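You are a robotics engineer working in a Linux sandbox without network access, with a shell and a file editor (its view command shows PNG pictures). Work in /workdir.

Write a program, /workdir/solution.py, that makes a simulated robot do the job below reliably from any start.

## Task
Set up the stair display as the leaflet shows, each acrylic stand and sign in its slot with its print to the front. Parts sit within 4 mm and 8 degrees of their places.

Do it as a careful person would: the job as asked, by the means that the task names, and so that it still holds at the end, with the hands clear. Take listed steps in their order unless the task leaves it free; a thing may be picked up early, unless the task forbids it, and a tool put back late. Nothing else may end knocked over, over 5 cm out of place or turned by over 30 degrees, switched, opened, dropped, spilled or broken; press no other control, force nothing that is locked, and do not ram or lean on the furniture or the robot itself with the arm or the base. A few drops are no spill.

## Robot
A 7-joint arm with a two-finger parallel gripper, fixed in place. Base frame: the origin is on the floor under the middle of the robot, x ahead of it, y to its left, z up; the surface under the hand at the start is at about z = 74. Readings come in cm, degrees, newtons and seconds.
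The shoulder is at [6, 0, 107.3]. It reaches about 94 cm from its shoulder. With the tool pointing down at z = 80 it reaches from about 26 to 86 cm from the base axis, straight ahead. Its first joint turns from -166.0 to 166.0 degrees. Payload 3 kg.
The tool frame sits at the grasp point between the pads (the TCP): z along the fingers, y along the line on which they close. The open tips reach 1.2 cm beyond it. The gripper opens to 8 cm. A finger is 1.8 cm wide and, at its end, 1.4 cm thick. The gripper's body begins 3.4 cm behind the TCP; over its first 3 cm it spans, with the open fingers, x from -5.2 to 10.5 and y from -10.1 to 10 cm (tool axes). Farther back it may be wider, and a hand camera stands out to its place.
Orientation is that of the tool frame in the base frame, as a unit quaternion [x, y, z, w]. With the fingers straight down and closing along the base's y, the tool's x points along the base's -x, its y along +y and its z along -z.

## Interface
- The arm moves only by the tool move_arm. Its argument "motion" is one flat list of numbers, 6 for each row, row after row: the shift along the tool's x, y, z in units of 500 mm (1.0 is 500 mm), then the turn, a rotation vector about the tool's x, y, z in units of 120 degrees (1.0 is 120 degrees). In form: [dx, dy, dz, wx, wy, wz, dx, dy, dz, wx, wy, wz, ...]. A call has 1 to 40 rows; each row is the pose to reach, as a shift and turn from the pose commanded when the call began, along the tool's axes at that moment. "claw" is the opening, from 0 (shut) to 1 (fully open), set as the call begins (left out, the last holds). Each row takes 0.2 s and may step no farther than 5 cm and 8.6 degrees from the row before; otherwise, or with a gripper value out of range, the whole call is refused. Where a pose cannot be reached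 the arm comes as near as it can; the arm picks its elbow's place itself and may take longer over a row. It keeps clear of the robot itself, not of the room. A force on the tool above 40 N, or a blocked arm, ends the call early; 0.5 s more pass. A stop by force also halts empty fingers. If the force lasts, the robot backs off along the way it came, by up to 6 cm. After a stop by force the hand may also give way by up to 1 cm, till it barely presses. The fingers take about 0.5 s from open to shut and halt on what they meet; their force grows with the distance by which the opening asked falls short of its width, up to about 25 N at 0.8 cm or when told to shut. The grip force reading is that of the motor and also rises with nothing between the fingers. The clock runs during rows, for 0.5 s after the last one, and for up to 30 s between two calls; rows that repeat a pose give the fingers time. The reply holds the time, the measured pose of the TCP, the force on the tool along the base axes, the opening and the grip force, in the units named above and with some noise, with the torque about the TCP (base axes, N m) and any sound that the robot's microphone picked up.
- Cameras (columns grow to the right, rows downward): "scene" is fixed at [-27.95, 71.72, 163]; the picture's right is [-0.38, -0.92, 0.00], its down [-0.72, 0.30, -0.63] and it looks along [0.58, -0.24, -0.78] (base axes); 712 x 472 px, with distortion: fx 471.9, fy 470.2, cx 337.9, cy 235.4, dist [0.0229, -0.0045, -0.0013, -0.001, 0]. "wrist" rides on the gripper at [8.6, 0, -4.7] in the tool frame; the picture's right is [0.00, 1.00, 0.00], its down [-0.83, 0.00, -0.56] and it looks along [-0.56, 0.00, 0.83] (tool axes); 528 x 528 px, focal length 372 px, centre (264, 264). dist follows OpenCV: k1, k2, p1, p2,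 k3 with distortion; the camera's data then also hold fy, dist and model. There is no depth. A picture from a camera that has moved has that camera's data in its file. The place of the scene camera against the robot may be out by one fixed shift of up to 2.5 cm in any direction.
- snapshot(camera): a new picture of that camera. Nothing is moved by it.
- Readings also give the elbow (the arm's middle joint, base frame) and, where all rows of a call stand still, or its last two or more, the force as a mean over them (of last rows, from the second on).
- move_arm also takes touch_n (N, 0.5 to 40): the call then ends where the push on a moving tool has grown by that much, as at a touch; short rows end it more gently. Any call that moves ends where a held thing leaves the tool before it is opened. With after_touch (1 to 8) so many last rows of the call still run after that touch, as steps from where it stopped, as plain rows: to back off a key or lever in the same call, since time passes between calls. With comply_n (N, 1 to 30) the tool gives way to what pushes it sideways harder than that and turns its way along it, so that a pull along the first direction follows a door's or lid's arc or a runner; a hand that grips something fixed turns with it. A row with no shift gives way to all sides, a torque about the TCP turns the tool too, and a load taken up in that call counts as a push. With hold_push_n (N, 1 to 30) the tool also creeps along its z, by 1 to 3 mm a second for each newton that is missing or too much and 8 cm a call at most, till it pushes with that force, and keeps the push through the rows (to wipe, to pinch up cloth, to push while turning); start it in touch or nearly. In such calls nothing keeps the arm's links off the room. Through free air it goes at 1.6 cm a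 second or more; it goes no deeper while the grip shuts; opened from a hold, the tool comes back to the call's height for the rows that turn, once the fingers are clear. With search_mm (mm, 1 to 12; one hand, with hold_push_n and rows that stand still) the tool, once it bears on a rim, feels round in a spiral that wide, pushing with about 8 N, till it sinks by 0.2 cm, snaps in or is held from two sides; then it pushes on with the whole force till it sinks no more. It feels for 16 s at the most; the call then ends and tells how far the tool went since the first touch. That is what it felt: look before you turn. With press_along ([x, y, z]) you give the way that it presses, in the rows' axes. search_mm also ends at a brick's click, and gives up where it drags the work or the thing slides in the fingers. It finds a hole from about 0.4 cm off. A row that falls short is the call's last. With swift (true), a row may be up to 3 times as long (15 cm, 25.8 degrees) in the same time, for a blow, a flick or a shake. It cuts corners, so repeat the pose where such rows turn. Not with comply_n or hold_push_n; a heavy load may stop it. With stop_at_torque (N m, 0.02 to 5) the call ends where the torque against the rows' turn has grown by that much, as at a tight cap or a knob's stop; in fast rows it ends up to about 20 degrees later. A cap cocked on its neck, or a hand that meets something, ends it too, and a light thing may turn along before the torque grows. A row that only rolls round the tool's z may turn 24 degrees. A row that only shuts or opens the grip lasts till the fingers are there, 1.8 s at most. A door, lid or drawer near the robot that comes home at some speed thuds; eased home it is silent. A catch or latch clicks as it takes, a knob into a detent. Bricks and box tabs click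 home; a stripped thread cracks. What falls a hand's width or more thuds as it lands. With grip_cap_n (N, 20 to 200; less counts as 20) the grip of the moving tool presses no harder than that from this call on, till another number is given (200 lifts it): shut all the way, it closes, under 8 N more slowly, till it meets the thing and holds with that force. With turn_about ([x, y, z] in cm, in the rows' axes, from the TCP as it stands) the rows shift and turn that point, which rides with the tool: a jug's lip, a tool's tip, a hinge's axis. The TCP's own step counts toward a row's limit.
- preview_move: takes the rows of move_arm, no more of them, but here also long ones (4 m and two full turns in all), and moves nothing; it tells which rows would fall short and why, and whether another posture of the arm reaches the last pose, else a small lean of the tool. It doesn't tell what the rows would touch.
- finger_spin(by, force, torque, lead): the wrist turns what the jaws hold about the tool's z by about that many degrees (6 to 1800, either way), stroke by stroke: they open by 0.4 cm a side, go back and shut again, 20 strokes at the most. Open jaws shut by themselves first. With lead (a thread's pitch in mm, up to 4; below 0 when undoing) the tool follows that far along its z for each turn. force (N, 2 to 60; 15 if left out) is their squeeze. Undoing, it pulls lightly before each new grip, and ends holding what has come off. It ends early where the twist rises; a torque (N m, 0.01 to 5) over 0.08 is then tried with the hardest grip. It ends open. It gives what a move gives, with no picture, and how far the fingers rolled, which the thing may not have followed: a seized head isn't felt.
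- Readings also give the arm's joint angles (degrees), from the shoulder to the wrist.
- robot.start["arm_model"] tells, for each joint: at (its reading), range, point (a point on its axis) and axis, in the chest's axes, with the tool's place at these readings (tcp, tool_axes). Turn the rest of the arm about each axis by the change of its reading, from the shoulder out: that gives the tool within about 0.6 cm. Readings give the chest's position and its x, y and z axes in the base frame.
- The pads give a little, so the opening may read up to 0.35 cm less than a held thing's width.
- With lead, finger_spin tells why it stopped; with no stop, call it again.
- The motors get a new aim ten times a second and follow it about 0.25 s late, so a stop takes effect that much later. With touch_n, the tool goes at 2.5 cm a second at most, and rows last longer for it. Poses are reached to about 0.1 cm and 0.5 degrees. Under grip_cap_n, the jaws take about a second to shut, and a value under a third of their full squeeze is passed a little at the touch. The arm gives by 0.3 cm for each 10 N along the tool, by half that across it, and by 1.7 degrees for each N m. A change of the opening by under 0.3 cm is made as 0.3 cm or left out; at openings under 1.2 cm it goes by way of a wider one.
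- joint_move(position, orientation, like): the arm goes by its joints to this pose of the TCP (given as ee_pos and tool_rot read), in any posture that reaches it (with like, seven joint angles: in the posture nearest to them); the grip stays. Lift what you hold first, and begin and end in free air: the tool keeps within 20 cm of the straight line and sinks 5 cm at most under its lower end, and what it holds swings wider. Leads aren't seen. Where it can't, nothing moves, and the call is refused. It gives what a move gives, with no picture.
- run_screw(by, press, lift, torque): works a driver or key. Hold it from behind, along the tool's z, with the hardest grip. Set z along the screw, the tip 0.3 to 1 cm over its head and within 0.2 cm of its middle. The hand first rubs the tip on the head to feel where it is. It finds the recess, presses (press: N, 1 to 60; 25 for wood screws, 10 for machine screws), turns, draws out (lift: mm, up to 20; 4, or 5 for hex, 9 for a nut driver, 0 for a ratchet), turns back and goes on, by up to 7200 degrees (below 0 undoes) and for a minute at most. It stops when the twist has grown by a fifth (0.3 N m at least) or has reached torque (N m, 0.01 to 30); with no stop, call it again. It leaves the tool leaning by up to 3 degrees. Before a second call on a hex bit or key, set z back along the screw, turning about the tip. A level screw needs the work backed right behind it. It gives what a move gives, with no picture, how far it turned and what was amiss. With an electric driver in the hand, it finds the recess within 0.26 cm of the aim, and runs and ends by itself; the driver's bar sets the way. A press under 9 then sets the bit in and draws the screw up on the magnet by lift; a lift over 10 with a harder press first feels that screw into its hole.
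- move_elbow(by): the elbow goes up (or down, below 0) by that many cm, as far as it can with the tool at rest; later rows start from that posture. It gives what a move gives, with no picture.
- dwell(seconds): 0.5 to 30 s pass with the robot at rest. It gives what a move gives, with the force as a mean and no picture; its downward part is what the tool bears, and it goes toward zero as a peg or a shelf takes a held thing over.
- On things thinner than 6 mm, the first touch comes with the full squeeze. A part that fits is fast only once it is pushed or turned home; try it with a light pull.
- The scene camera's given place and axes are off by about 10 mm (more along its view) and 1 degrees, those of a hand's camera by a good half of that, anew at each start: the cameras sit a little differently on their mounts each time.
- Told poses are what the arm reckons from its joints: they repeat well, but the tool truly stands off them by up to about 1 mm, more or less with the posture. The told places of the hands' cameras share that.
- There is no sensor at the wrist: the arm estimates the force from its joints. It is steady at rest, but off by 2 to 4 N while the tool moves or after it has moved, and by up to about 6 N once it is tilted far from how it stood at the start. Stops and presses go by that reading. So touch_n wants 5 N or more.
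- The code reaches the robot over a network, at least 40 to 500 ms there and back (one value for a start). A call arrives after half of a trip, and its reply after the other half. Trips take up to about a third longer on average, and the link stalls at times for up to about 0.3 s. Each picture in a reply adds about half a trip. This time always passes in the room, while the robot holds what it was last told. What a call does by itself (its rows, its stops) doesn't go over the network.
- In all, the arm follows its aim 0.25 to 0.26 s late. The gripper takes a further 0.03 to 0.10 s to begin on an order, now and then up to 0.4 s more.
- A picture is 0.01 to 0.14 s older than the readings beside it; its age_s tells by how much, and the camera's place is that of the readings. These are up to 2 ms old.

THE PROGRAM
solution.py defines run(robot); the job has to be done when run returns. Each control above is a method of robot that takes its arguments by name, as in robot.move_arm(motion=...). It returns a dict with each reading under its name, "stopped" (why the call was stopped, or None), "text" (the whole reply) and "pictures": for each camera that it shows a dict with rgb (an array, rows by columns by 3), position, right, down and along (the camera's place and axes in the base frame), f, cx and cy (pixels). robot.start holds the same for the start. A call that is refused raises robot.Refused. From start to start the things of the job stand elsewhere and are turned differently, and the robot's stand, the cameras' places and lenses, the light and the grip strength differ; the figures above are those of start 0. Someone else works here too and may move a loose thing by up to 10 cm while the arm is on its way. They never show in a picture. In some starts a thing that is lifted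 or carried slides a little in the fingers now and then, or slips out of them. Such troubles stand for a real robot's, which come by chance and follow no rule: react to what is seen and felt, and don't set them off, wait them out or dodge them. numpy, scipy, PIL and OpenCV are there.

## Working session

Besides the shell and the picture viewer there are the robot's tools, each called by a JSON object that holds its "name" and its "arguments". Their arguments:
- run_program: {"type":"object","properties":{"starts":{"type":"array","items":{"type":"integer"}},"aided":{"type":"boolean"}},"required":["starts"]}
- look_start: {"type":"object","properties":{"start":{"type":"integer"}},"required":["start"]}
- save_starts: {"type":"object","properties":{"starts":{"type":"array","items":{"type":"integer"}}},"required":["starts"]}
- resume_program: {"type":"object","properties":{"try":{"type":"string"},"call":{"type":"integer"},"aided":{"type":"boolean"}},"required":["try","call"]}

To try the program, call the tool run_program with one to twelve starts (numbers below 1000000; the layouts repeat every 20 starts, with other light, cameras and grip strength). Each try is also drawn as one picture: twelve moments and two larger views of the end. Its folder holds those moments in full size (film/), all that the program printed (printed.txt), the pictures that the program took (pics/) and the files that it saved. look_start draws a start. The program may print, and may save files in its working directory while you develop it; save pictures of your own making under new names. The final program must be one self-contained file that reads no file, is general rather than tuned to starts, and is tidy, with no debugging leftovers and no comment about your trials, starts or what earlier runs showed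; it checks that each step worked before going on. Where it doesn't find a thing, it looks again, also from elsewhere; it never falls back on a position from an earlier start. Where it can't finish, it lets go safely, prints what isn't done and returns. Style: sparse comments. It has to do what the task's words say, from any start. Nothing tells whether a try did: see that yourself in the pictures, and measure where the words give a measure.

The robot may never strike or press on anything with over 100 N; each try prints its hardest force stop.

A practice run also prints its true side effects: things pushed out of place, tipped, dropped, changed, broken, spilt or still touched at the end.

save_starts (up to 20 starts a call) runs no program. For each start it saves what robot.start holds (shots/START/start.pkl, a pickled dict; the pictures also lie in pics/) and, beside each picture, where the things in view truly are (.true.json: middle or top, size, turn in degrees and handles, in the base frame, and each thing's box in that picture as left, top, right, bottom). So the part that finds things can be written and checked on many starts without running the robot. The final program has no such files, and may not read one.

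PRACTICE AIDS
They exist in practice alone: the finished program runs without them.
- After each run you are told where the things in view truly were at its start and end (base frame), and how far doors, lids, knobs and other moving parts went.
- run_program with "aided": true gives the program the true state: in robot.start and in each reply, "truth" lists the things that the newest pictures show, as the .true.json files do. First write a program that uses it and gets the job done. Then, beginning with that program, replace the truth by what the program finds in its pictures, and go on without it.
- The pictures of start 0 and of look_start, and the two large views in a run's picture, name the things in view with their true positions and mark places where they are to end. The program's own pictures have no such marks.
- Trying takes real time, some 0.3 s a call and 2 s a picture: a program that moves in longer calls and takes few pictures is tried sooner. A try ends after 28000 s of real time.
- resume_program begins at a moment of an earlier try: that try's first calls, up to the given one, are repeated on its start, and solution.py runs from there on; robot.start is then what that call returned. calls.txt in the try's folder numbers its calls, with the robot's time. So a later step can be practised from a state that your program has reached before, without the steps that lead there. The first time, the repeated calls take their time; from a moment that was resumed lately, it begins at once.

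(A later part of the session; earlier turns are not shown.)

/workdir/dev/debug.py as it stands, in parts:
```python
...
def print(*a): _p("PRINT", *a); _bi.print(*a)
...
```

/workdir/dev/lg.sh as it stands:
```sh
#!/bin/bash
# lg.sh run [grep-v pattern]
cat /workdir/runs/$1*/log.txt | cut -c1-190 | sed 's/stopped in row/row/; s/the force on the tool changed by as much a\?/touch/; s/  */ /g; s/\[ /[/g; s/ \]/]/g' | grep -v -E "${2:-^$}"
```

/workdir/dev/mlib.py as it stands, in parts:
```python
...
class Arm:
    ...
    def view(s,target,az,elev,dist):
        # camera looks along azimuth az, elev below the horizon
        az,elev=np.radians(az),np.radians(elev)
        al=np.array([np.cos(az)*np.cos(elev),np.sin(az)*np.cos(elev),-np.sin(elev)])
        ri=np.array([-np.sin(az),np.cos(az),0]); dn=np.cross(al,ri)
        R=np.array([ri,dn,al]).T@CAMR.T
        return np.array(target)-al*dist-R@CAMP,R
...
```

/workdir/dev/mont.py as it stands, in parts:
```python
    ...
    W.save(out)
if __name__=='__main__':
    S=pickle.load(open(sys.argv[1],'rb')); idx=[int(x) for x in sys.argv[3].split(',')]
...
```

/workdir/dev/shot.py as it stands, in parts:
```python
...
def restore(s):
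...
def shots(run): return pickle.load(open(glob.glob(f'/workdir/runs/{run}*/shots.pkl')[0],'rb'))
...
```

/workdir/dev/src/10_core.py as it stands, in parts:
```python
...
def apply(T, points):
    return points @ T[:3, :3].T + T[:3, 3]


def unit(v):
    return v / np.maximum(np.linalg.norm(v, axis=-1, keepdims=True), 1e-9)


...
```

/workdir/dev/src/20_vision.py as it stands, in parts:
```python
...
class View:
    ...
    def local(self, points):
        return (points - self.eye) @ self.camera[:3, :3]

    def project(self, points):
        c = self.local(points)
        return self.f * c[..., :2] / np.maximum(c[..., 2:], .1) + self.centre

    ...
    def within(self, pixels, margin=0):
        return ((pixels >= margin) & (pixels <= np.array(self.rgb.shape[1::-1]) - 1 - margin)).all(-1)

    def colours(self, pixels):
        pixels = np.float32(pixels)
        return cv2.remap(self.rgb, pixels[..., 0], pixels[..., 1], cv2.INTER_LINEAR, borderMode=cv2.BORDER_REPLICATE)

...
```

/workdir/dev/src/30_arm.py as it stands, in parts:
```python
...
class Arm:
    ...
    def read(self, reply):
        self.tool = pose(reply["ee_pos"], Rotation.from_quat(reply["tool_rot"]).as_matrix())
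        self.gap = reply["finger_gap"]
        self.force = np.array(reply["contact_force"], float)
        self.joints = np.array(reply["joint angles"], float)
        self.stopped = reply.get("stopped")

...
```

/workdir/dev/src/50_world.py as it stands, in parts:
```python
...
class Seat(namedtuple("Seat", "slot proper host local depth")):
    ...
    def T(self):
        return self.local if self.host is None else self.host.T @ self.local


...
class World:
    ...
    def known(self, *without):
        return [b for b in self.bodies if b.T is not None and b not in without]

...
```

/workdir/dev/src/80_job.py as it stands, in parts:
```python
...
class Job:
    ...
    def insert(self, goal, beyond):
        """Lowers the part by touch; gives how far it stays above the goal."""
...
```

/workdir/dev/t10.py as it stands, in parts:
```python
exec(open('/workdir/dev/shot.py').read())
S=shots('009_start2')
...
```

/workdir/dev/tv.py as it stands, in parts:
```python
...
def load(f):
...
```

View /workdir/v/rawflip.png

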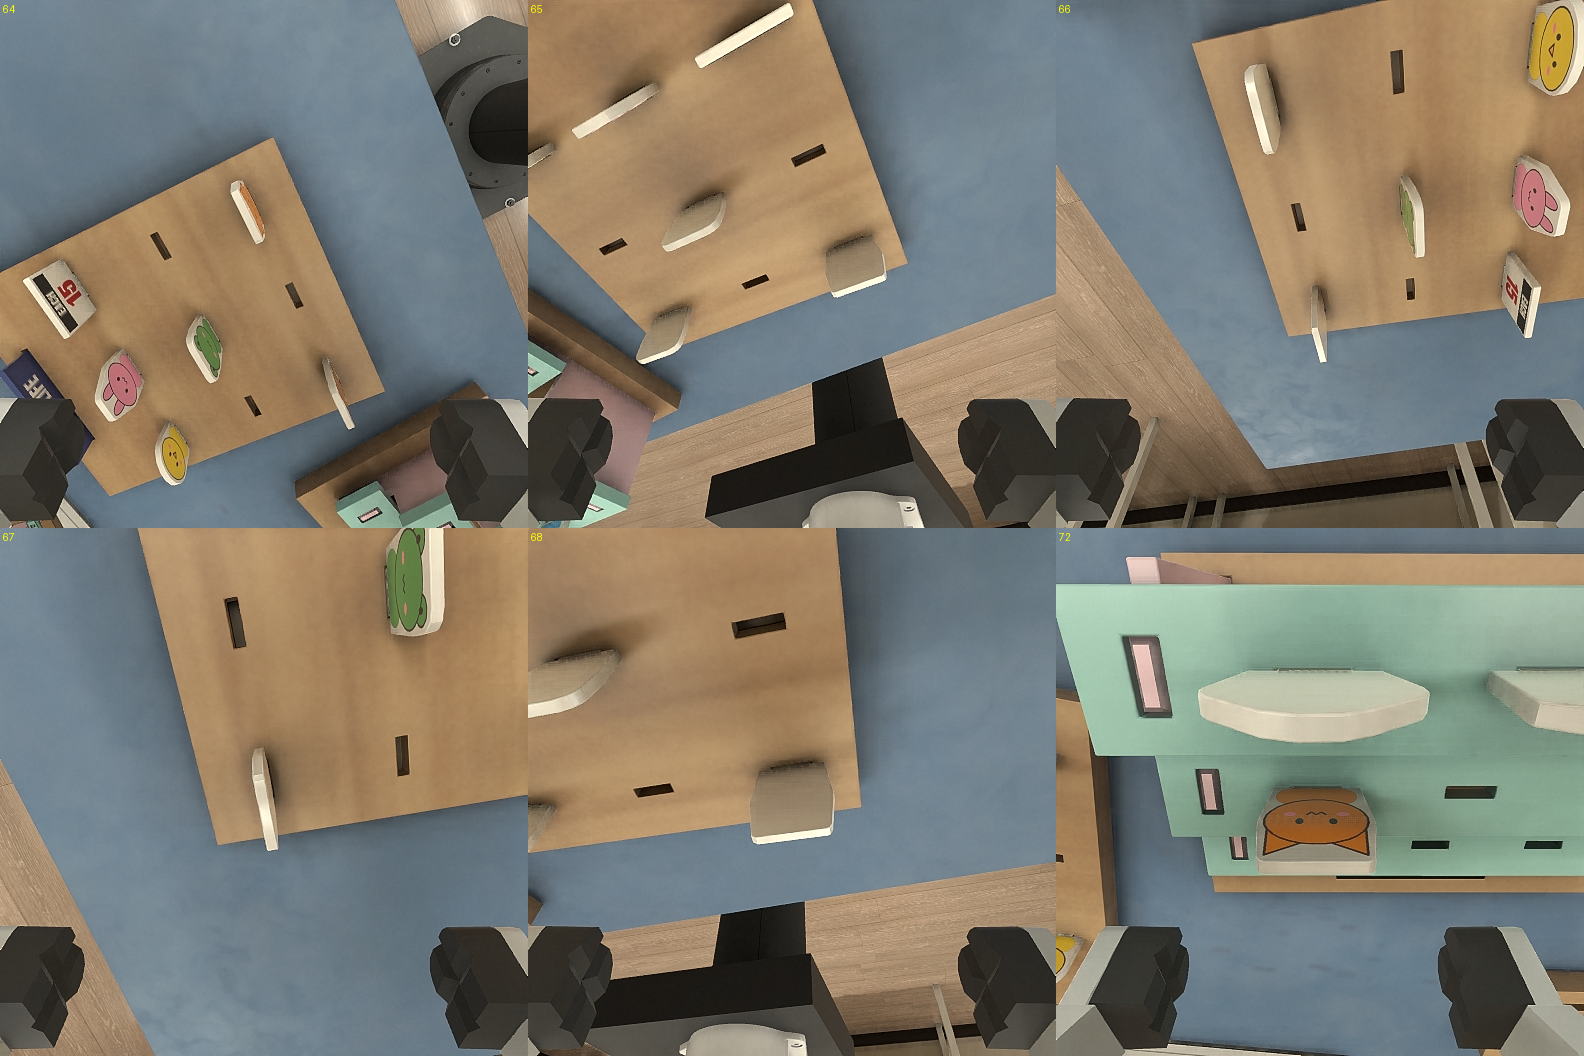

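```bash
cd /workdir; ls runs/*/shots.pkl | wc -l; ls runs/02[67]*/shots.pkl; nproc; cat > dev/t34.py <<'EOF'
# print measure on logged pictures
exec(open('/workdir/dev/shot.py').read())
from multiprocessing import Pool
def patch(body, view, others, side):
    low, high = body.shape.low, body.shape.high
    grid = np.stack(np.meshgrid(np.arange(.6*low[0], .6*high[0], .07), np.arange(1.6, min(.8*high[1],4.4), .07), [side*high[2]]), -1)[:, :, 0]
    pts = apply(body.T, grid.reshape(-1,3))
    pixels, depth = view.project(pts), view.local(pts)[:, 2]
    rays = view.rays(pixels)
    seen = view.within(pixels, 2) & (depth > 2)
    for other in (*others, *view.hand):
        seen &= view.depth(other, rays) > depth - .1
    return view.colours(pixels.reshape(*grid.shape[:2],2)), seen.reshape(grid.shape[:2])
def one(f):
    S=pickle.load(open(f,'rb')); out=[]
    for i,s in enumerate(S):
        if i<12: continue
        v,w=restore(s)
        for p in w.stands+[w.plate]:
            if p.T is None or not p.seat: continue
            c=unit(v.eye-p.middle)@p.T[:3,2]
            if abs(c)<.2 or not v.within(v.project(p.middle)): continue
            rgb,seen=patch(p,v,w.known(p),np.sign(c))
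            if seen.mean()<.3: continue
            out.append(dict(run=f.split('/')[-2],i=i+1,name=p.name,c=c,d=np.linalg.norm(v.eye-p.middle),rgb=np.float16(rgb),seen=seen,proper=p.seat.proper))
    return out
if __name__=='__main__':
    fs=sorted(glob.glob('/workdir/runs/026*/shots.pkl')+glob.glob('/workdir/runs/01[5-8]*/shots.pkl')[::2])
    print(len(fs))
    with Pool(4) as P: R=sum(P.map(one,fs),[])
    pickle.dump(R,open('/tmp/patches.pkl','wb')); print(len(R))
EOF
time python3 dev/t34.py
```

```text
77
runs/026_start700/shots.pkl
runs/026_start701/shots.pkl
runs/026_start702/shots.pkl
runs/026_start703/shots.pkl
runs/026_start704/shots.pkl
runs/026_start706/shots.pkl
runs/026_start707/shots.pkl
runs/026_start709/shots.pkl
runs/026_start712/shots.pkl
runs/026_start716/shots.pkl
runs/026_start718/shots.pkl
runs/026_start719/shots.pkl
runs/027_start730/shots.pkl
runs/027_start734/shots.pkl
runs/027_start735/shots.pkl
2
22
2035
real	0m12.656s
user	0m22.063s
sys	0m0.910s
```

```bash
cd /workdir; cat > dev/t35.py <<'EOF'
import pickle,numpy as np,cv2,sys
sys.path.insert(0,'/workdir/dev')
R=pickle.load(open('/tmp/patches.pkl','rb'))
def measure(rgb,seen):
    log=np.log(np.float32(rgb)+12)
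    d=np.abs(cv2.GaussianBlur(log,(0,0),1)-cv2.GaussianBlur(log,(0,0),3)).max(-1)
    ok=cv2.erode(np.uint8(seen),np.ones((9,9),np.uint8))>0
    if ok.sum()<400: return None
    return np.mean(d[ok]>.05)
for r in R: r['m']=measure(r['rgb'],r['seen'])
R=[r for r in R if r['m'] is not None]
for lo,hi in ((0,3),(3,5),(5,7),(7,10),(10,99)):
    print('px/cm',lo,hi)
    for n in sorted({r['name'] for r in R}):
        s=''
        for sg in (1,-1):
            m=[r['m'] for r in R if r['name']==n and r['c']*sg>.3 and lo<abs(r['c'])*372/r['d']<=hi]
            s+=f"  {len(m):4d} "+(str(np.percentile(m,[0,5,50,95,100]).round(2)) if m else '').ljust(28)
        print(' ',n.ljust(11),s)
EOF
python3 dev/t35.py
```

```text
px/cm 0 3
  bear             0                                  0                             
  bird             2 [0.3  0.3  0.31 0.31 0.31]       0                             
  cat              0                                  0                             
  cloud            0                                  0                             
  fish             1 [0.08 0.08 0.08 0.08 0.08]       1 [0. 0. 0. 0. 0.]            
  frog             0                                  0                             
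  name plate      15 [0.46 0.47 0.56 0.77 0.77]       0                             
  price            3 [0.45 0.46 0.59 0.75 0.77]       0                             
  rabbit           1 [0.06 0.06 0.06 0.06 0.06]       0                             
  star             0                                  0                             
px/cm 3 5
  bear             0                                  1 [0.01 0.01 0.01 0.01 0.01]  
  bird            10 [0.2  0.24 0.49 0.56 0.57]       0                             
  cat              0                                  0                             
  cloud            1 [0.27 0.27 0.27 0.27 0.27]       0                             
  fish             7 [0.09 0.1  0.22 0.23 0.23]       0                             
  frog             7 [0.1  0.1  0.14 0.2  0.2 ]       0                             
  name plate      40 [0.53 0.66 0.83 0.9  0.94]       3 [0.   0.   0.01 0.03 0.04]  
  price            4 [0.71 0.71 0.72 0.73 0.74]       0                             
  rabbit           0                                  0                             
  star             2 [0.26 0.27 0.3  0.34 0.34]       1 [0. 0. 0. 0. 0.]            
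px/cm 5 7
  bear             6 [0.14 0.14 0.2  0.29 0.31]       2 [0.   0.   0.01 0.02 0.02]  
  bird            35 [0.17 0.21 0.44 0.58 0.59]       5 [0.   0.   0.   0.03 0.03]  
  cat              6 [0.19 0.2  0.35 0.48 0.49]       2 [0. 0. 0. 0. 0.]            
  cloud            4 [0.25 0.25 0.3  0.33 0.33]       1 [0. 0. 0. 0. 0.]            
  fish            22 [0.13 0.15 0.22 0.28 0.3 ]       1 [0. 0. 0. 0. 0.]            
  frog            33 [0.11 0.12 0.19 0.32 0.36]       0                             
  name plate       3 [0.84 0.84 0.84 0.88 0.88]       0                             
  price           24 [0.61 0.64 0.72 0.8  0.81]       0                             
  rabbit          29 [0.09 0.09 0.22 0.3  0.34]       0                             
  star             3 [0.25 0.25 0.27 0.34 0.34]      19 [0.   0.   0.   0.01 0.02]  
px/cm 7 10
  bear            38 [0.16 0.17 0.23 0.31 0.32]      10 [0.   0.   0.   0.02 0.02]  
  bird            28 [0.22 0.29 0.44 0.57 0.6 ]       7 [0.   0.   0.01 0.02 0.02]  
  cat             35 [0.12 0.19 0.34 0.53 0.59]       6 [0.   0.   0.01 0.01 0.01]  
  cloud           70 [0.23 0.24 0.3  0.49 0.53]       2 [0. 0. 0. 0. 0.]            
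  fish            72 [0.11 0.12 0.18 0.31 0.34]       3 [0.   0.   0.01 0.05 0.05]  
  frog            20 [0.12 0.13 0.2  0.27 0.27]      18 [0.   0.   0.01 0.03 0.03]  
  name plate      27 [0.84 0.85 0.87 0.91 0.95]       0                             
  price           34 [0.65 0.72 0.78 0.8  0.83]       1 [0.07 0.07 0.07 0.07 0.07]  
  rabbit          26 [0.07 0.09 0.18 0.42 0.44]       0                             
  star            91 [0.23 0.26 0.33 0.48 0.58]       0                             
px/cm 10 99
  bear            48 [0.15 0.19 0.24 0.3  0.35]      15 [0.   0.   0.   0.01 0.02]  
  bird           163 [0.27 0.33 0.47 0.58 0.72]       3 [0.   0.   0.   0.02 0.02]  
  cat             60 [0.28 0.33 0.42 0.54 0.6 ]      18 [0.   0.   0.01 0.02 0.02]  
  cloud           54 [0.24 0.31 0.41 0.5  0.6 ]       0                             
  fish            57 [0.16 0.17 0.24 0.31 0.39]       0                             
  frog           138 [0.17 0.2  0.23 0.31 0.35]      14 [0.   0.   0.   0.02 0.03]  
  name plate      65 [0.86 0.87 0.89 0.92 0.93]       0                             
  price          107 [0.66 0.74 0.78 0.82 0.84]       2 [0. 0. 0. 0. 0.]            
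  rabbit          98 [0.09 0.15 0.3  0.43 0.5 ]       0                             
  star            97 [0.3  0.34 0.46 0.63 0.72]       3 [0.   0.   0.   0.01 0.01]  
```

```bash
cd /workdir; cat > dev/t35.py <<'EOF'
import pickle,numpy as np,cv2,sys
sys.path.insert(0,'/workdir/dev')
R0=[r for r in pickle.load(open('/tmp/patches.pkl','rb')) if abs(r['c'])>.3 and abs(r['c'])*372/r['d']>6]
def measure(rgb,seen,s1,s2,th,cut,mode):
    rgb=rgb[:len(rgb)-cut]; seen=seen[:len(rgb)]
    log=np.log(np.float32(rgb)+12)
    d=cv2.GaussianBlur(log,(0,0),s2)-cv2.GaussianBlur(log,(0,0),s1)
    d=np.abs(d).max(-1) if mode==0 else np.abs(d).mean(-1) 
    ok=cv2.erode(np.uint8(seen),np.ones((11,11),np.uint8))>0
    if ok.mean()<.45: return None
    return np.mean(d[ok]>th) if th<1 else np.percentile(d[ok],th)
for s1,s2 in ((1,3),(1,4),(1.3,5)):
  for th in (.03,.04,.05,80,88):
    for cut in (0,4):
      for mode in (0,):
        m=[(measure(r['rgb'],r['seen'],s1,s2,th,cut,mode),r['c']) for r in R0]
        f=[a for a,c in m if a is not None and c>0]; b=[a for a,c in m if a is not None and c<0]
        print(s1,s2,th,cut,mode,len(f),len(b),np.percentile(f,[0,1,10]).round(3),np.percentile(b,[50,95,100]).round(3))
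EOF
python3 dev/t35.py
```

```text
1 3 0.03 0 0 1314 112 [0.208 0.27  0.378] [0.04  0.055 0.091]
1 3 0.03 4 0 1331 115 [0.211 0.311 0.418] [0.045 0.063 0.101]
1 3 0.04 0 0 1314 112 [0.118 0.176 0.26 ] [0.018 0.041 0.079]
1 3 0.04 4 0 1331 115 [0.124 0.197 0.292] [0.02  0.043 0.088]
1 3 0.05 0 0 1314 112 [0.067 0.122 0.202] [0.003 0.025 0.071]
1 3 0.05 4 0 1331 115 [0.084 0.14  0.226] [0.004 0.027 0.079]
1 3 80 0 0 1314 112 [0.031 0.037 0.05 ] [0.009 0.014 0.017]
1 3 80 4 0 1331 115 [0.031 0.04  0.055] [0.01  0.014 0.018]
1 3 88 0 0 1314 112 [0.04  0.051 0.072] [0.012 0.018 0.022]
1 3 88 4 0 1331 115 [0.041 0.054 0.077] [0.013 0.019 0.024]
1 4 0.03 0 0 1314 112 [0.282 0.334 0.465] [0.062 0.088 0.116]
1 4 0.03 4 0 1331 115 [0.315 0.382 0.512] [0.069 0.099 0.13 ]
1 4 0.04 0 0 1314 112 [0.144 0.221 0.315] [0.046 0.064 0.087]
1 4 0.04 4 0 1331 115 [0.141 0.255 0.356] [0.051 0.073 0.097]
1 4 0.05 0 0 1314 112 [0.101 0.165 0.247] [0.028 0.051 0.072]
1 4 0.05 4 0 1331 115 [0.112 0.183 0.276] [0.032 0.056 0.078]
1 4 80 0 0 1314 112 [0.035 0.043 0.058] [0.013 0.018 0.021]
1 4 80 4 0 1331 115 [0.035 0.047 0.064] [0.013 0.018 0.023]
1 4 88 0 0 1314 112 [0.045 0.061 0.084] [0.017 0.024 0.029]
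1 4 88 4 0 1331 115 [0.045 0.064 0.091] [0.018 0.027 0.032]
1.3 5 0.03 0 0 1314 112 [0.294 0.351 0.485] [0.076 0.111 0.157]
1.3 5 0.03 4 0 1331 115 [0.354 0.41  0.539] [0.085 0.128 0.175]
1.3 5 0.04 0 0 1314 112 [0.147 0.227 0.326] [0.06  0.079 0.123]
1.3 5 0.04 4 0 1331 115 [0.162 0.258 0.376] [0.067 0.089 0.123]
1.3 5 0.05 0 0 1314 112 [0.094 0.158 0.241] [0.041 0.065 0.087]
1.3 5 0.05 4 0 1331 115 [0.11  0.184 0.281] [0.044 0.077 0.087]
1.3 5 80 0 0 1314 112 [0.034 0.043 0.057] [0.014 0.02  0.027]
1.3 5 80 4 0 1331 115 [0.035 0.048 0.063] [0.015 0.021 0.028]
1.3 5 88 0 0 1314 112 [0.045 0.059 0.081] [0.02  0.028 0.04 ]
1.3 5 88 4 0 1331 115 [0.047 0.062 0.086] [0.021 0.031 0.04 ]
```

```bash
cd /workdir; cat > /tmp/m.py <<'EOF'
exec(open('/workdir/dev/t35.py').read().split('for s1,s2 in')[0])
for r in R0: r['m']=measure(r['rgb'],r['seen'],1,3,.03,0,0)
R=[r for r in R0 if r['m'] is not None]
B=sorted([r for r in R if r['c']<0],key=lambda r:-r['m'])[:48:2]; F=sorted([r for r in R if r['c']>0],key=lambda r:r['m'])[:48:2]
ims=[cv2.resize(np.uint8(np.clip(np.float32(r['rgb']),0,255)),(100,110)) for r in B+F]
for im,r in zip(ims,B+F): cv2.putText(im,f"{r['m']:.2f}",(2,12),0,.4,(0,0,255))
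cv2.imwrite('/workdir/v/patches.png',np.vstack([np.hstack(ims[i:i+12]) for i in range(0,48,12)])[:,:,::-1])
EOF
python3 /tmp/m.py
```

```text
(no output)
```

View /workdir/v/patches.png

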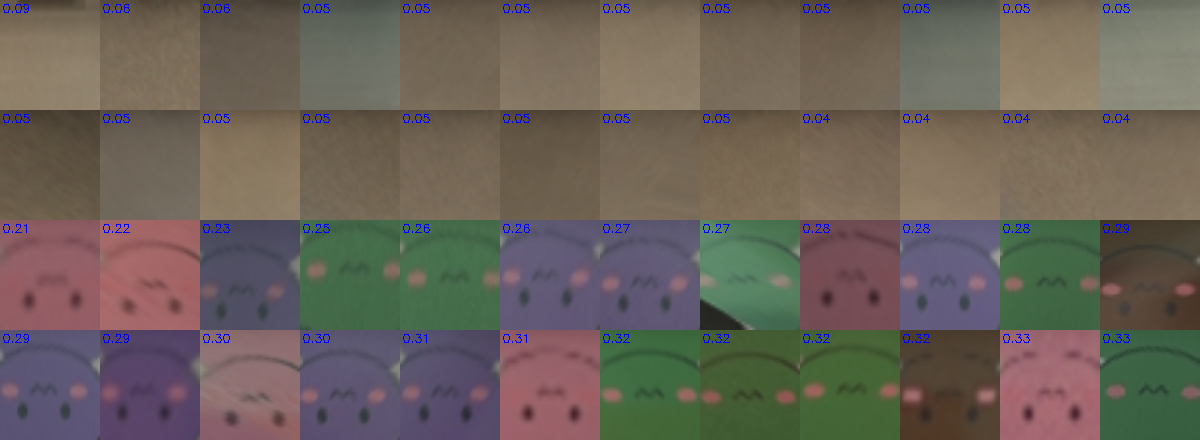

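```bash
cd /workdir; dev/lg.sh 027_start737 "fit (tray|rack|shelf)" | sed -n 1,125p | cut -c1-150
```

```text
[9 12s p4] detect base [39.67 62.75 77.46] [1.000e-01 -2.000e-01 -1.326e+02]
[9 12s p4] detect leaflet [70.13 42.51 74.91] [56.4 -24.6 -42.7]
[9 12s p4] detect tray [50.16 34.21 76.15] [0.2 -0.1 -50.3]
[9 12s p4] detect shelf [12.06 62.55 75.03] [0. -0. 137.3]
[9 12s p4] detect shelf [3.52 49.92 75.07] [-0. 0. 139.3]
[9 12s p4] detect shelf [7.77 55.74 75.04] [0. 0. 135.7]
[9 12s p4] detect rack [14.76 76.7 76.19] [-0.1 -0. -37.5]
[21 47s p10] survey mount [-0.09 -0.67 1.24] [-0.2 -0.1 0.5] base [39.8 62.5 76.2] [-0. -0. -133.1] bare 1330 [5, 1, 3, 2, 7, 0, 4, 8, 6]
[22 47s p10] STEP side panel c0.0 w5.2 tcp[5.2 9.8 0.] tilt0/1 -> ('groove', 1) True rel0.2/0 up0 
[24 53s p11] fit side panel+0 v1 q0.84/0.83 n131 [0.01 -0.01 -0.02] [0.1 -0.1 -0.1]
[28 59s p11] picked gap 5.16 q [70. 45. 14. 84. -12. 53. -145.]
[29 62s p11] PRINT LETGO side panel [27. 63. 84.] 8/12
[31 65s p11] PRINT side panel: let go
[32 66s p11] SEARCH side panel [33.5 53.9 84.5]
[38 76s p14] fit base+0 v3 q0.75/0.75 n1138 [0.03 -0.01 -0.02] [0. 0. 0.]
[38 76s p14] pose_from side panel [26.32 52.9 75.83] [-154.4 57.4 -9.] 0.94
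[42 86s p16] pose_from side panel [26.32 52.91 75.83] [-154.4 57.4 -9.] 0.94
[42 86s p16] found side panel [26.32 52.91 75.83] [-154.4 57.4 -9.] None [{'name': 'stepped side panel', 'centre': [26.2, 53.0, 75.8], 'size': [15.6, 
[43 86s p16] STEP side panel c0.1 w5.2 tcp[5.2 9.8 0.] tilt0/1 -> ('groove', 1) True rel0.2/0 up0 
[45 94s p17] fit side panel+0 v1 q0.88/0.87 n130 [0.01 0. -0.02] [0.1 -0. 0.]
[49 100s p17] picked gap 5.16 q [63. 59. 26. 62. -25. 64. -143.]
[51 104s p18] held truth-est [-0.08 0.06 0.11] tilt 1
[51 104s p18] fit side panel+0 v1 q0.75/0.73 n78 [-0.04 -0.03 0.07] [-0.2 0.6 -0.2]
[51 104s p18] fit base+0 v1 q0.96/0.95 n80 [-0.02 -0.03 -0.] [0. -0. 0.]
[54 107s p19] held truth-est [-0.12 -0.04 0.03] tilt 1
[54 107s p19] fit side panel+0 v1 q0.67/0.62 n100 [0.01 -0. 0.] [0. 0.2 -0.1]
[54 107s p19] fit base+0 v1 q0.89/0.88 n63 [-0.02 -0.01 -0.] [0. -0. 0.]
[56 110s p19] stop: row 5: touch [] [37.1, 50.45, 86.73] [0.2, -2.3, 3.1] 5.18
[57 112s p19] stop: row 6: touch [] [37.0, 50.45, 86.74] [-1.7, -3.4, 3.9] 5.18
[57 112s p19] insert False left 1.9 of - off [0.03 0.05] [-1.7 -3.4 3.9]
[61 116s p19] stop: row 4: touch [] [36.99, 50.48, 86.74] [-0.8, -2.8, 4.0] 5.18
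[62 118s p19] stop: row 5: touch [] [36.92, 50.41, 86.73] [-1.4, -0.2, 3.2] 5.18
[62 118s p19] insert False left 1.89 of - off [-0.06 0.02] [-1.4 -0.2 3.2]
[66 122s p19] stop: row 5: touch [] [37.12, 50.38, 86.72] [-0.6, -0.9, 0.7] 5.18
[67 124s p19] stop: row 5: touch [] [37.14, 50.34, 86.69] [-0.6, -1.1, 1.7] 5.18
[67 124s p19] insert False left 1.85 of - off [0.04 0.08] [-0.6 -1.1 1.7]
[71 129s p19] stop: row 4: touch [] [36.88, 50.58, 86.71] [-0.3, -0.1, 1.2] 5.18
[72 130s p19] stop: row 4: touch [] [36.85, 50.54, 86.74] [0.5, -0.9, 0.6] 5.18
[72 130s p19] insert False left 1.9 of - off [-0.01 0.02] [0.5 -0.9 0.6]
[76 135s p19] stop: row 5: touch [] [37.05, 50.58, 86.71] [1.2, -1.6, 1.4] 5.18
[77 136s p19] stop: row 5: touch [] [37.09, 50.54, 86.7] [-1.1, -0.5, 2.9] 5.18
[77 136s p19] insert False left 1.86 of - off [0.04 0.05] [-1.1 -0.5 2.9]
[81 141s p19] stop: row 4: touch [] [36.93, 50.35, 86.7] [-1.9, -0.6, 2.8] 5.18
[82 143s p19] stop: row 5: touch [] [36.87, 50.32, 86.7] [-1.2, -2.0, 1.5] 5.18
[82 143s p19] insert False left 1.86 of - off [-0.04 0.04] [-1.2 -2. 1.5]
[83 144s p19] PRINT side panel: it does not go in
[85 147s p20] held truth-est [-0.3 -0.1 0.19] tilt 3
[85 147s p20] fit side panel+0 v1 q0.77/0.74 n99 [-0.01 0. 0.07] [-1.1 -2.4 -0.]
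[88 152s p20] stop: row 8: touch [] [17.34, 71.09, 86.07] [-0.9, -1.4, 0.1] 5.18
[89 154s p20] stop: row 6: touch [] [17.4, 71.04, 85.96] [0.4, -2.1, 3.9] 5.18
[90 156s p20] stop: row 8: touch [] [17.39, 71.05, 85.9] [0.7, -3.0, 4.2] 5.18
[91 158s p20] stop: row 7: touch [] [17.37, 71.17, 85.85] [-1.6, -2.6, 2.5] 5.18
[91 158s p20] insert False left 0.9 of - off [0.06 0.04] [-1.6 -2.6 2.5]
[95 161s p21] held truth-est [-0.23 -0.17 0.14] tilt 3
[95 161s p21] fit side panel+0 v1 q0.74/0.72 n96 [-0.01 0. 0.05] [-0.8 -2.6 0.]
[97 165s p21] insert True left -0.02 of - off [0. 0.03] [-0.9 -1.6 -0.6]
[102 174s p23] fit side panel+0 v1 q0.88/0.87 n153 [0.01 -0.01 -0.01] [-0.1 0.2 0.2]
[104 177s p24] fit base+0 v1 q0.96/0.96 n357 [0.03 0.03 0.01] [0. 0. -0.]
[105 177s p24] STEP side panel c0.0 w5.2 tcp[5.2 9.8 0.] tilt0/1 -> ('groove', 1) True rel0.2/0 up0 
[107 184s p25] fit side panel+0 v1 q0.86/0.86 n132 [0.01 -0.01 -0.01] [0. -0. 0.1]
[111 190s p25] picked gap 5.16 q [58. 49. 30. 83. -27. 56. -137.]
[113 194s p26] held truth-est [-0.18 0.05 0.14] tilt 1
[113 194s p26] fit side panel+0 v1 q0.74/0.72 n76 [0.05 -0.03 0.04] [-0.6 0.3 0.2]
[113 194s p26] fit base+0 v1 q0.94/0.94 n82 [-0.02 -0.02 -0.01] [0. 0. -0.]
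[116 197s p27] held truth-est [-0.06 -0.02 0.06] tilt 1
[116 197s p27] fit side panel+0 v1 q0.68/0.62 n99 [0.04 -0. -0.] [-0.1 0.3 -0.2]
[116 197s p27] fit base+0 v1 q0.83/0.79 n62 [-0.01 0. -0.] [0. -0. -0.]
[118 200s p27] stop: row 5: touch [] [37.14, 50.42, 86.76] [0.0, -1.2, 1.4] 5.18
[119 201s p27] stop: row 6: touch [] [37.05, 50.52, 86.73] [-0.9, -0.3, 1.6] 5.18
[119 201s p27] insert False left 1.91 of - off [0.06 0.04] [-0.9 -0.3 1.6]
[123 206s p27] stop: row 4: touch [] [37.05, 50.47, 86.73] [1.1, -1.2, 1.6] 5.18
[124 208s p27] stop: row 6: touch [] [37.1, 50.49, 86.71] [-1.8, -1.9, 2.4] 5.18
[124 208s p27] insert False left 1.89 of - off [0.07 0.1] [-1.8 -1.9 2.4]
[128 212s p27] stop: row 4: touch [] [37.1, 50.36, 86.73] [-0.1, -0.4, 1.5] 5.18
[129 214s p27] stop: row 5: touch [] [37.08, 50.28, 86.73] [-1.9, -2.0, 2.7] 5.18
[129 214s p27] insert False left 1.91 of - off [-0.09 0.09] [-1.9 -2. 2.7]
[133 218s p27] stop: row 4: touch [] [36.92, 50.62, 86.73] [1.2, 0.3, 1.5] 5.18
[134 220s p27] stop: row 5: touch [] [36.97, 50.67, 86.72] [-0.7, -1.9, 1.2] 5.18
[134 220s p27] insert False left 1.9 of - off [0.12 0.02] [-0.7 -1.9 1.2]
[138 224s p27] stop: row 5: touch [] [37.08, 50.62, 86.72] [-0.9, -0.3, 1.0] 5.18
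[139 226s p27] stop: row 5: touch [] [37.01, 50.53, 86.71] [0.4, 0.4, 1.2] 5.18
[139 226s p27] insert False left 1.89 of - off [-0.08 0.] [0.4 0.4 1.2]
[143 230s p27] stop: row 4: touch [] [37.01, 50.38, 86.7] [-0.7, -0.7, 2.4] 5.18
[144 232s p27] stop: row 5: touch [] [37.02, 50.38, 86.7] [-0.6, -0.4, 3.5] 5.18
[144 232s p27] insert False left 1.88 of - off [0.06 0.11] [-0.6 -0.4 3.5]
[145 233s p27] PRINT side panel: it does not go in
[147 236s p28] held truth-est [-0.24 -0.03 0.18] tilt 2
[147 236s p28] fit side panel+0 v1 q0.76/0.74 n99 [-0. 0. 0.05] [-1. -1.2 0.]
[150 242s p28] insert True left 0.04 of - off [0.05 0.07] [-1.5 -2.3 -2.2]
[155 251s p30] fit side panel+0 v1 q0.90/0.90 n153 [0.02 0.01 -0.01] [0.1 0.1 0.2]
[157 253s p31] fit base+0 v1 q0.96/0.96 n358 [0.01 0.03 0.01] [0. 0. 0.]
[158 253s p31] STEP side panel c0.0 w5.2 tcp[5.2 9.8 0.] tilt0/1 -> ('groove', 1) True rel0.2/0 up0 
[160 260s p32] fit side panel+0 v1 q0.87/0.86 n132 [-0. 0.01 -0.01] [0. -0.1 -0.]
[164 267s p32] picked gap 5.16 q [58. 49. 30. 83. -27. 55. -137.]
[166 270s p33] held truth-est [-0.12 0.11 0.08] tilt 1
[166 270s p33] fit side panel+0 v1 q0.76/0.74 n77 [-0.02 -0.04 0.05] [-0.2 0.2 -0.1]
[166 270s p33] fit base+0 v1 q0.95/0.95 n80 [0. -0.01 -0.] [0. -0. 0.]
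[169 273s p34] held truth-est [-0.03 0.04 0.02] tilt 2
[169 273s p34] fit side panel+0 v1 q0.69/0.63 n98 [0.03 -0. -0.01] [-0.1 0.4 -0.1]
[169 273s p34] fit base+0 v1 q0.76/0.71 n62 [0.02 -0.02 -0.] [0. -0. -0.]
[171 276s p34] stop: row 6: touch [] [36.98, 50.43, 86.73] [-0.4, -1.1, 2.6] 5.18
[172 278s p34] stop: row 5: touch [] [36.93, 50.38, 86.75] [-0.8, -2.0, 1.5] 5.18
[172 278s p34] insert False left 1.91 of - off [-0.01 0.04] [-0.8 -2. 1.5]
[176 282s p34] stop: row 4: touch [] [36.9, 50.45, 86.72] [-1.0, -1.2, 0.0] 5.18
[177 284s p34] stop: row 4: touch [] [36.9, 50.39, 86.73] [1.0, -1.4, 2.6] 5.18
[177 284s p34] insert False left 1.89 of - off [-0.02 0.01] [1. -1.4 2.6]
[181 288s p34] stop: row 5: touch [] [37.04, 50.3, 86.69] [-0.9, -2.3, 1.2] 5.18
[182 290s p34] stop: row 5: touch [] [37.07, 50.23, 86.73] [-0.7, -0.3, 1.9] 5.18
[182 290s p34] insert False left 1.89 of - off [-0.02 0.1] [-0.7 -0.3 1.9]
[186 294s p34] stop: row 5: touch [] [36.85, 50.48, 86.72] [-1.3, -3.0, 1.4] 5.18
[187 296s p34] stop: row 5: touch [] [36.9, 50.51, 86.71] [0.5, 0.1, 0.7] 5.18
[187 296s p34] insert False left 1.87 of - off [0.07 0.07] [0.5 0.1 0.7]
[191 301s p34] stop: row 5: touch [] [37.06, 50.4, 86.7] [-1.8, -2.2, 2.3] 5.18
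[192 302s p34] stop: row 5: touch [] [37.03, 50.36, 86.69] [-1.6, -0.3, 1.1] 5.18
[192 302s p34] insert False left 1.85 of - off [-0.08 0.12] [-1.6 -0.3 1.1]
[196 307s p34] stop: row 5: touch [] [36.87, 50.35, 86.69] [-1.2, -0.5, 1.6] 5.18
[197 308s p34] stop: row 5: touch [] [36.96, 50.24, 86.67] [-0.6, -2.3, 0.5] 5.18
[197 308s p34] insert False left 1.83 of - off [0.03 0.15] [-0.6 -2.3 0.5]
[198 309s p34] PRINT side panel: it does not go in
[200 313s p35] held truth-est [-0.23 -0.02 0.25] tilt 2
[200 313s p35] fit side panel+0 v1 q0.77/0.76 n100 [-0. 0. 0.07] [-1.3 -1.6 -0.]
[203 315s p36] held truth-est [-0.06 -0.02 0.06] tilt 2
[203 315s p36] fit side panel+0 v1 q0.78/0.76 n100 [0. 0. -0.01] [-0.2 -0.1 -0.1]
[205 319s p36] insert True left 0.06 of - off [0.11 0.02] [0.2 -2.8 1.6]
[210 328s p38] fit side panel+0 v1 q0.89/0.89 n153 [0.01 0.01 -0.01] [-0.1 0.2 0.2]
```

View /workdir/runs/027_start737/film.png

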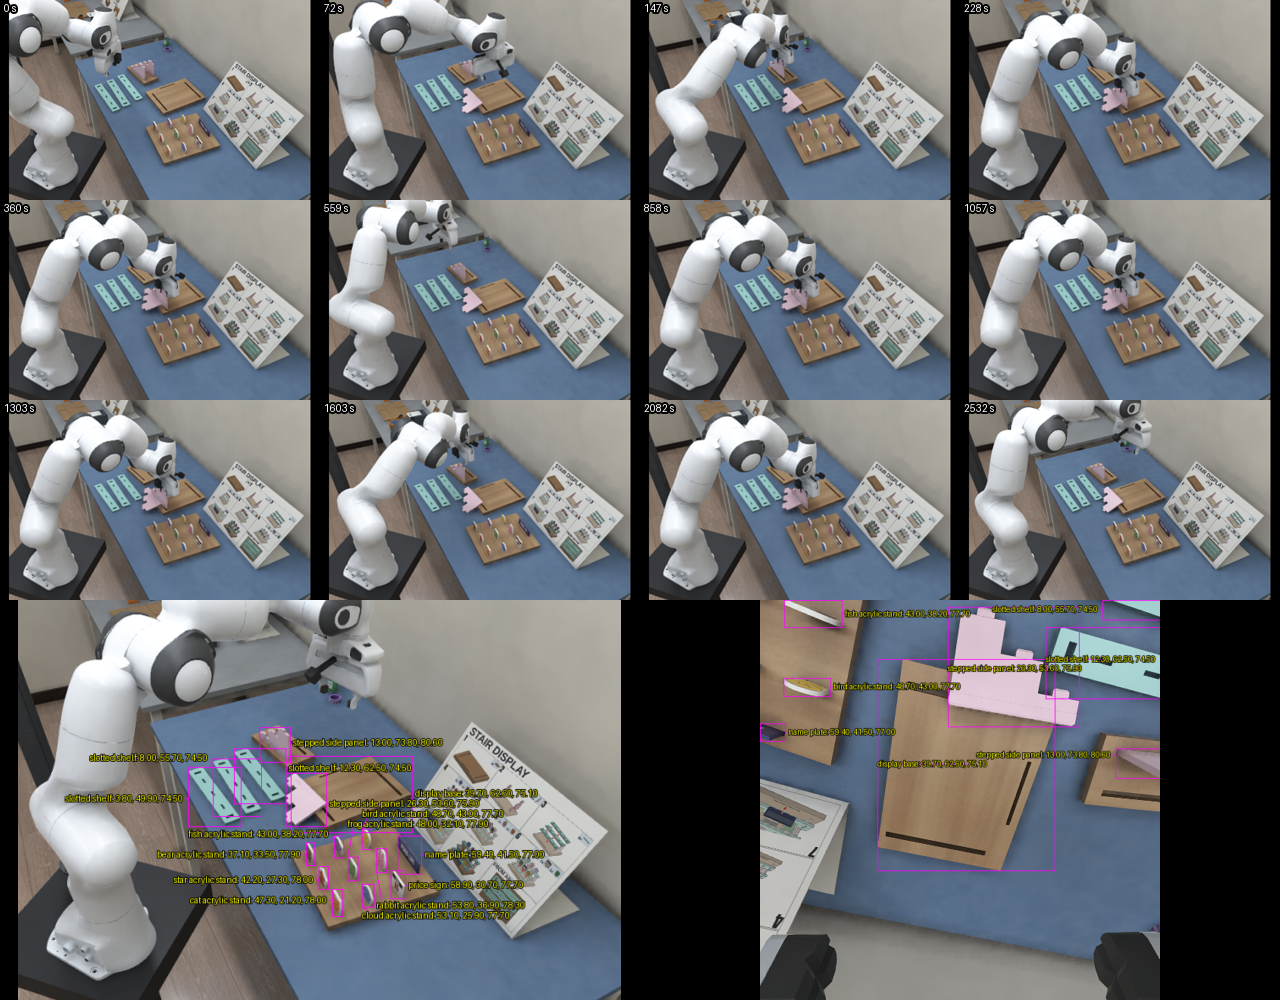

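```bash
cd /workdir; grep -E "found|fit rack" runs/027_start737/log.txt | head -8 | cut -c1-420; cat runs/027_start737/printed.txt | tail -3
```

```text
[24 53s p11]   fit rack+2 v1 q0.78/0.79 n248 [-0.08  0.01 -0.  ] [-0. -0.  0.]
[38 76s p14]   fit rack+1 v3 q0.89/0.94 n328 [ 0.05  0.01 -0.01] [-0.  0. -0.]
[42 86s p16] found side panel [26.32 52.91 75.83] [-154.4   57.4   -9. ] None [{'name': 'stepped side panel', 'centre': [26.2, 53.0, 75.8], 'size': [15.6, 0.8, 11.2], 'yaw': -41.0, 'tilt': 106, 'foot_top_z': [73.8, 77.9]}]
[45 94s p17]   fit rack+1 v1 q0.87/0.86 n206 [-0.04 -0.04 -0.02] [ 0. -0. -0.]
[85 147s p20]   fit rack+0 v1 q0.89/0.88 n52 [0.   0.06 0.  ] [-0. -0.  0.]
[95 161s p21]   fit rack+0 v1 q0.87/0.85 n52 [-0.01  0.01  0.01] [-0. -0.  0.]
[102 174s p23]   fit rack+1 v1 q0.88/0.94 n258 [ 0.03 -0.04 -0.01] [0. 0. 0.]
[107 184s p25]   fit rack+1 v1 q0.85/0.86 n186 [-0.04 -0.03  0.02] [ 0. -0.  0.]
side panel: it does not go in
side panel: it does not go in
Not in place: side panel, side panel, shelf, shelf, shelf, cloud, star, fish, cat, rabbit, bear, frog, bird, price, name plate
```

```bash
cd /workdir; dev/lg.sh 027_start733 "fit (tray|rack|shelf|base)" | awk '/LETGO name/{f=1} f{print; n++} n>62{exit}' | cut -c1-170; grep "found name" runs/027_start733/log.txt | cut -c1-330 | head -6
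```

```text
[522 954s p130] PRINT LETGO name plate [65. -3. 91.] 9/19
[523 955s p130] stop: ['heard: thud'] [58.85, 7.46, 97.09] [0.3, 2.3, 0.1] 2.01
[524 956s p130] PRINT name plate: let go
[525 958s p130] SEARCH name plate [59. 7.5 95.1]
[531 973s p133] pose_from name plate [65.42 5.23 75.53] [78.4 -133.2 -45.8] 0.64
[535 988s p135] pose_from name plate [65.41 5.22 75.5] [78.5 -133.4 -45.6] 0.6
[535 988s p135] found name plate [65.41 5.22 75.5] [78.5 -133.4 -45.6] None [{'name': 'name plate', 'centre': [65.3, 5.1, 75.3], 'size': [10.0, 0.5, 4.0], 'yaw': -119.0, 
[535 988s p135] PRINT name plate: no way to grip it
[535 988s p135] SEARCH name plate [65.4 5.2 75.5]
[541 1003s p138] pose_from name plate [65.05 5.38 75.04] [-147.3 -84.7 -5.9] 0.46
[545 1018s p140] pose_from name plate [65.51 5.17 75.55] [76.6 -130.3 -49.4] 0.56
[545 1018s p140] found name plate [65.51 5.17 75.55] [76.6 -130.3 -49.4] None [{'name': 'name plate', 'centre': [65.3, 5.1, 75.3], 'size': [10.0, 0.5, 4.0], 'yaw': -119.0
[550 1035s p140] stop: row 13: touch [] [66.45, 3.98, 76.45] [-0.5, -0.6, 2.0] 0.0
[551 1041s p140] push [71.63, 1.06, 75.48] [-6.3, 2.9, 8.1]
[552 1042s p140] SEARCH name plate [70.7 2.2 74.4]
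[558 1053s p143] pose_from name plate [66.06 4.87 74.42] [-91. 154.7 0.6] 0.66
[562 1066s p145] pose_from name plate [66.07 4.85 74.44] [-91.1 154.7 -0.8] 0.59
[562 1066s p145] found name plate [66.07 4.85 74.25] [91.4 -155.1 -0.] None [{'name': 'name plate', 'centre': [66.0, 4.8, 74.2], 'size': [10.0, 0.5, 4.0], 'yaw': -119.0, 
[562 1066s p145] DRAG name plate True
[562 1066s p145] SEARCH name plate [66.1 4.8 74.2]
[568 1081s p148] pose_from name plate [66.04 4.84 74.49] [-91.5 154.9 0.3] 0.58
[572 1094s p150] pose_from name plate [66.06 4.81 74.45] [-91. 154.5 -1.2] 0.55
[572 1094s p150] found name plate [66.06 4.81 74.25] [91.4 -155.1 -0.] None [{'name': 'name plate', 'centre': [66.0, 4.8, 74.2], 'size': [10.0, 0.5, 4.0], 'yaw': -119.0, 
[578 1114s p150] stop: row 4: touch [] [67.04, 4.32, 75.98] [-1.3, -0.1, 0.8] 0.0
[579 1119s p150] push [72.88, 2.85, 75.99] [-2.2, 1.5, 8.0]
[581 1123s p150] SEARCH name plate [71.9 3.3 74.8]
[587 1133s p153] pose_from name plate [71.88 3.37 74.45] [-90.8 154.8 -1.4] 0.55
[591 1144s p155] pose_from name plate [71.88 3.33 74.45] [-91. 154.9 -0.6] 0.55
[591 1144s p155] found name plate [71.88 3.33 74.25] [91.2 -155.2 -0.] None [{'name': 'name plate', 'centre': [71.8, 3.3, 74.2], 'size': [10.0, 0.5, 4.0], 'yaw': -119.0, 
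[591 1144s p155] DRAG name plate True
[591 1144s p155] SEARCH name plate [71.9 3.3 74.2]
[597 1158s p158] pose_from name plate [71.89 3.39 74.45] [-90.9 154.7 -1.] 0.65
[601 1173s p160] pose_from name plate [71.89 3.33 74.46] [-90.9 154.8 -1.1] 0.62
[601 1173s p160] found name plate [71.89 3.33 74.25] [91.1 -155.2 -0.] None [{'name': 'name plate', 'centre': [71.8, 3.3, 74.2], 'size': [10.0, 0.5, 4.0], 'yaw': -119.0, 
[602 1173s p160] STEP name plate c41.0 w4.0 tcp[-0.2 2. -1.3] tilt42/48 -> front False rel0.0/0 up0 
[604 1187s p161] fit name plate+0 v1 q0.47/0.46 n115 [-0.07 -0.01 0.01] [-0. 0. -0.]
[604 1187s p161] fit name plate+0 v1 q0.47/0.47 n115 [-0.12 -0.02 0.01] [-0. 0. 0.]
[606 1190s p162] SEARCH name plate [71.9 3.3 74.2]
[612 1205s p165] pose_from name plate [71.89 3.34 74.47] [-90.7 154.8 -0.6] 0.61
[616 1216s p167] pose_from name plate [71.88 3.34 74.46] [-90.8 154.8 -1.1] 0.58
[616 1216s p167] found name plate [71.88 3.34 74.25] [91.1 -155.3 -0.] None [{'name': 'name plate', 'centre': [71.8, 3.3, 74.2], 'size': [10.0, 0.5, 4.0], 'yaw': -119.0, 
[618 1225s p168] fit name plate+0 v1 q0.42/0.41 n115 [-0.07 -0.02 0.01] [-0. 0. 0.]
[618 1225s p168] fit name plate+0 v1 q0.44/0.43 n115 [-0.12 -0.04 0.01] [-0. 0. 0.]
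[620 1228s p169] SEARCH name plate [71.9 3.3 74.2]
[626 1244s p172] pose_from name plate [71.88 3.37 74.48] [-90.9 154.9 -0.9] 0.63
[630 1254s p174] pose_from name plate [71.89 3.33 74.43] [-91. 154.8 -0.6] 0.6
[630 1254s p174] found name plate [71.89 3.33 74.25] [91.2 -155.2 -0.] None [{'name': 'name plate', 'centre': [71.8, 3.3, 74.2], 'size': [10.0, 0.5, 4.0], 'yaw': -119.0, 
[632 1262s p175] fit name plate+0 v1 q0.47/0.46 n115 [-0.07 -0.03 0.01] [-0. 0. -0.]
[634 1267s p175] stop: row 17: touch [] [72.09, 3.56, 83.91] [-0.7, 1.9, -0.9] 5.59
[636 1270s p175] PRINT name plate: something is in the fingers' way
[636 1270s p175] SEARCH name plate [71.9 3.4 74.3]
[642 1285s p178] pose_from name plate [71.89 3.36 74.38] [-91.1 155.2 0.3] 0.64
[646 1299s p180] pose_from name plate [71.89 3.34 74.41] [-9.110e+01 1.552e+02 1.000e-01] 0.61
[646 1299s p180] found name plate [71.89 3.34 74.25] [91.1 -155.2 -0.] None [{'name': 'name plate', 'centre': [71.8, 3.3, 74.2], 'size': [10.0, 0.5, 4.0], 'yaw': -119.0, 
[647 1299s p180] STEP name plate c41.0 w4.0 tcp[-0.2 2. -1.3] tilt42/48 -> front False rel0.0/0 up0 
[649 1313s p181] fit name plate+0 v1 q0.46/0.46 n115 [-0.06 -0.02 0.01] [-0. 0. 0.]
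[651 1318s p181] stop: row 17: touch [] [72.04, 3.51, 83.74] [0.0, -2.7, 0.2] 5.59
[653 1321s p181] PRINT name plate: something is in the fingers' way
[653 1321s p181] SEARCH name plate [71.9 3.4 74.3]
[659 1336s p184] pose_from name plate [71.89 3.35 74.43] [-91. 155.1 -0.5] 0.64
[663 1346s p186] pose_from name plate [71.89 3.32 74.43] [-90.8 154.9 -0.4] 0.58
[663 1346s p186] found name plate [71.89 3.32 74.25] [91.1 -155.3 -0.] None [{'name': 'name plate', 'centre': [71.8, 3.3, 74.2], 'size': [10.0, 0.5, 4.0], 'yaw': -119.0, 
[664 1346s p186] STEP name plate c41.0 w4.0 tcp[-0.2 2. -1.3] tilt42/48 -> front False rel0.0/0 up0 
[535 988s p135] found name plate [65.41  5.22 75.5 ] [  78.5 -133.4  -45.6] None [{'name': 'name plate', 'centre': [65.3, 5.1, 75.3], 'size': [10.0, 0.5, 4.0], 'yaw': -119.0, 'tilt': 53, 'foot_top_z': [73.9, 76.7]}]
[545 1018s p140] found name plate [65.51  5.17 75.55] [  76.6 -130.3  -49.4] None [{'name': 'name plate', 'centre': [65.3, 5.1, 75.3], 'size': [10.0, 0.5, 4.0], 'yaw': -119.0, 'tilt': 53, 'foot_top_z': [73.9, 76.7]}]
[562 1066s p145] found name plate [66.07  4.85 74.25] [  91.4 -155.1   -0. ] None [{'name': 'name plate', 'centre': [66.0, 4.8, 74.2], 'size': [10.0, 0.5, 4.0], 'yaw': -119.0, 'tilt': 90, 'foot_top_z': [74.0, 74.5]}]
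[572 1094s p150] found name plate [66.06  4.81 74.25] [  91.4 -155.1   -0. ] None [{'name': 'name plate', 'centre': [66.0, 4.8, 74.2], 'size': [10.0, 0.5, 4.0], 'yaw': -119.0, 'tilt': 90, 'foot_top_z': [74.0, 74.5]}]
[591 1144s p155] found name plate [71.88  3.33 74.25] [  91.2 -155.2   -0. ] None [{'name': 'name plate', 'centre': [71.8, 3.3, 74.2], 'size': [10.0, 0.5, 4.0], 'yaw': -119.0, 'tilt': 90, 'foot_top_z': [74.0, 74.5]}]
[601 1173s p160] found name plate [71.89  3.33 74.25] [  91.1 -155.2   -0. ] None [{'name': 'name plate', 'centre': [71.8, 3.3, 74.2], 'size': [10.0, 0.5, 4.0], 'yaw': -119.0, 'tilt': 90, 'foot_top_z': [74.0, 74.5]}]
```

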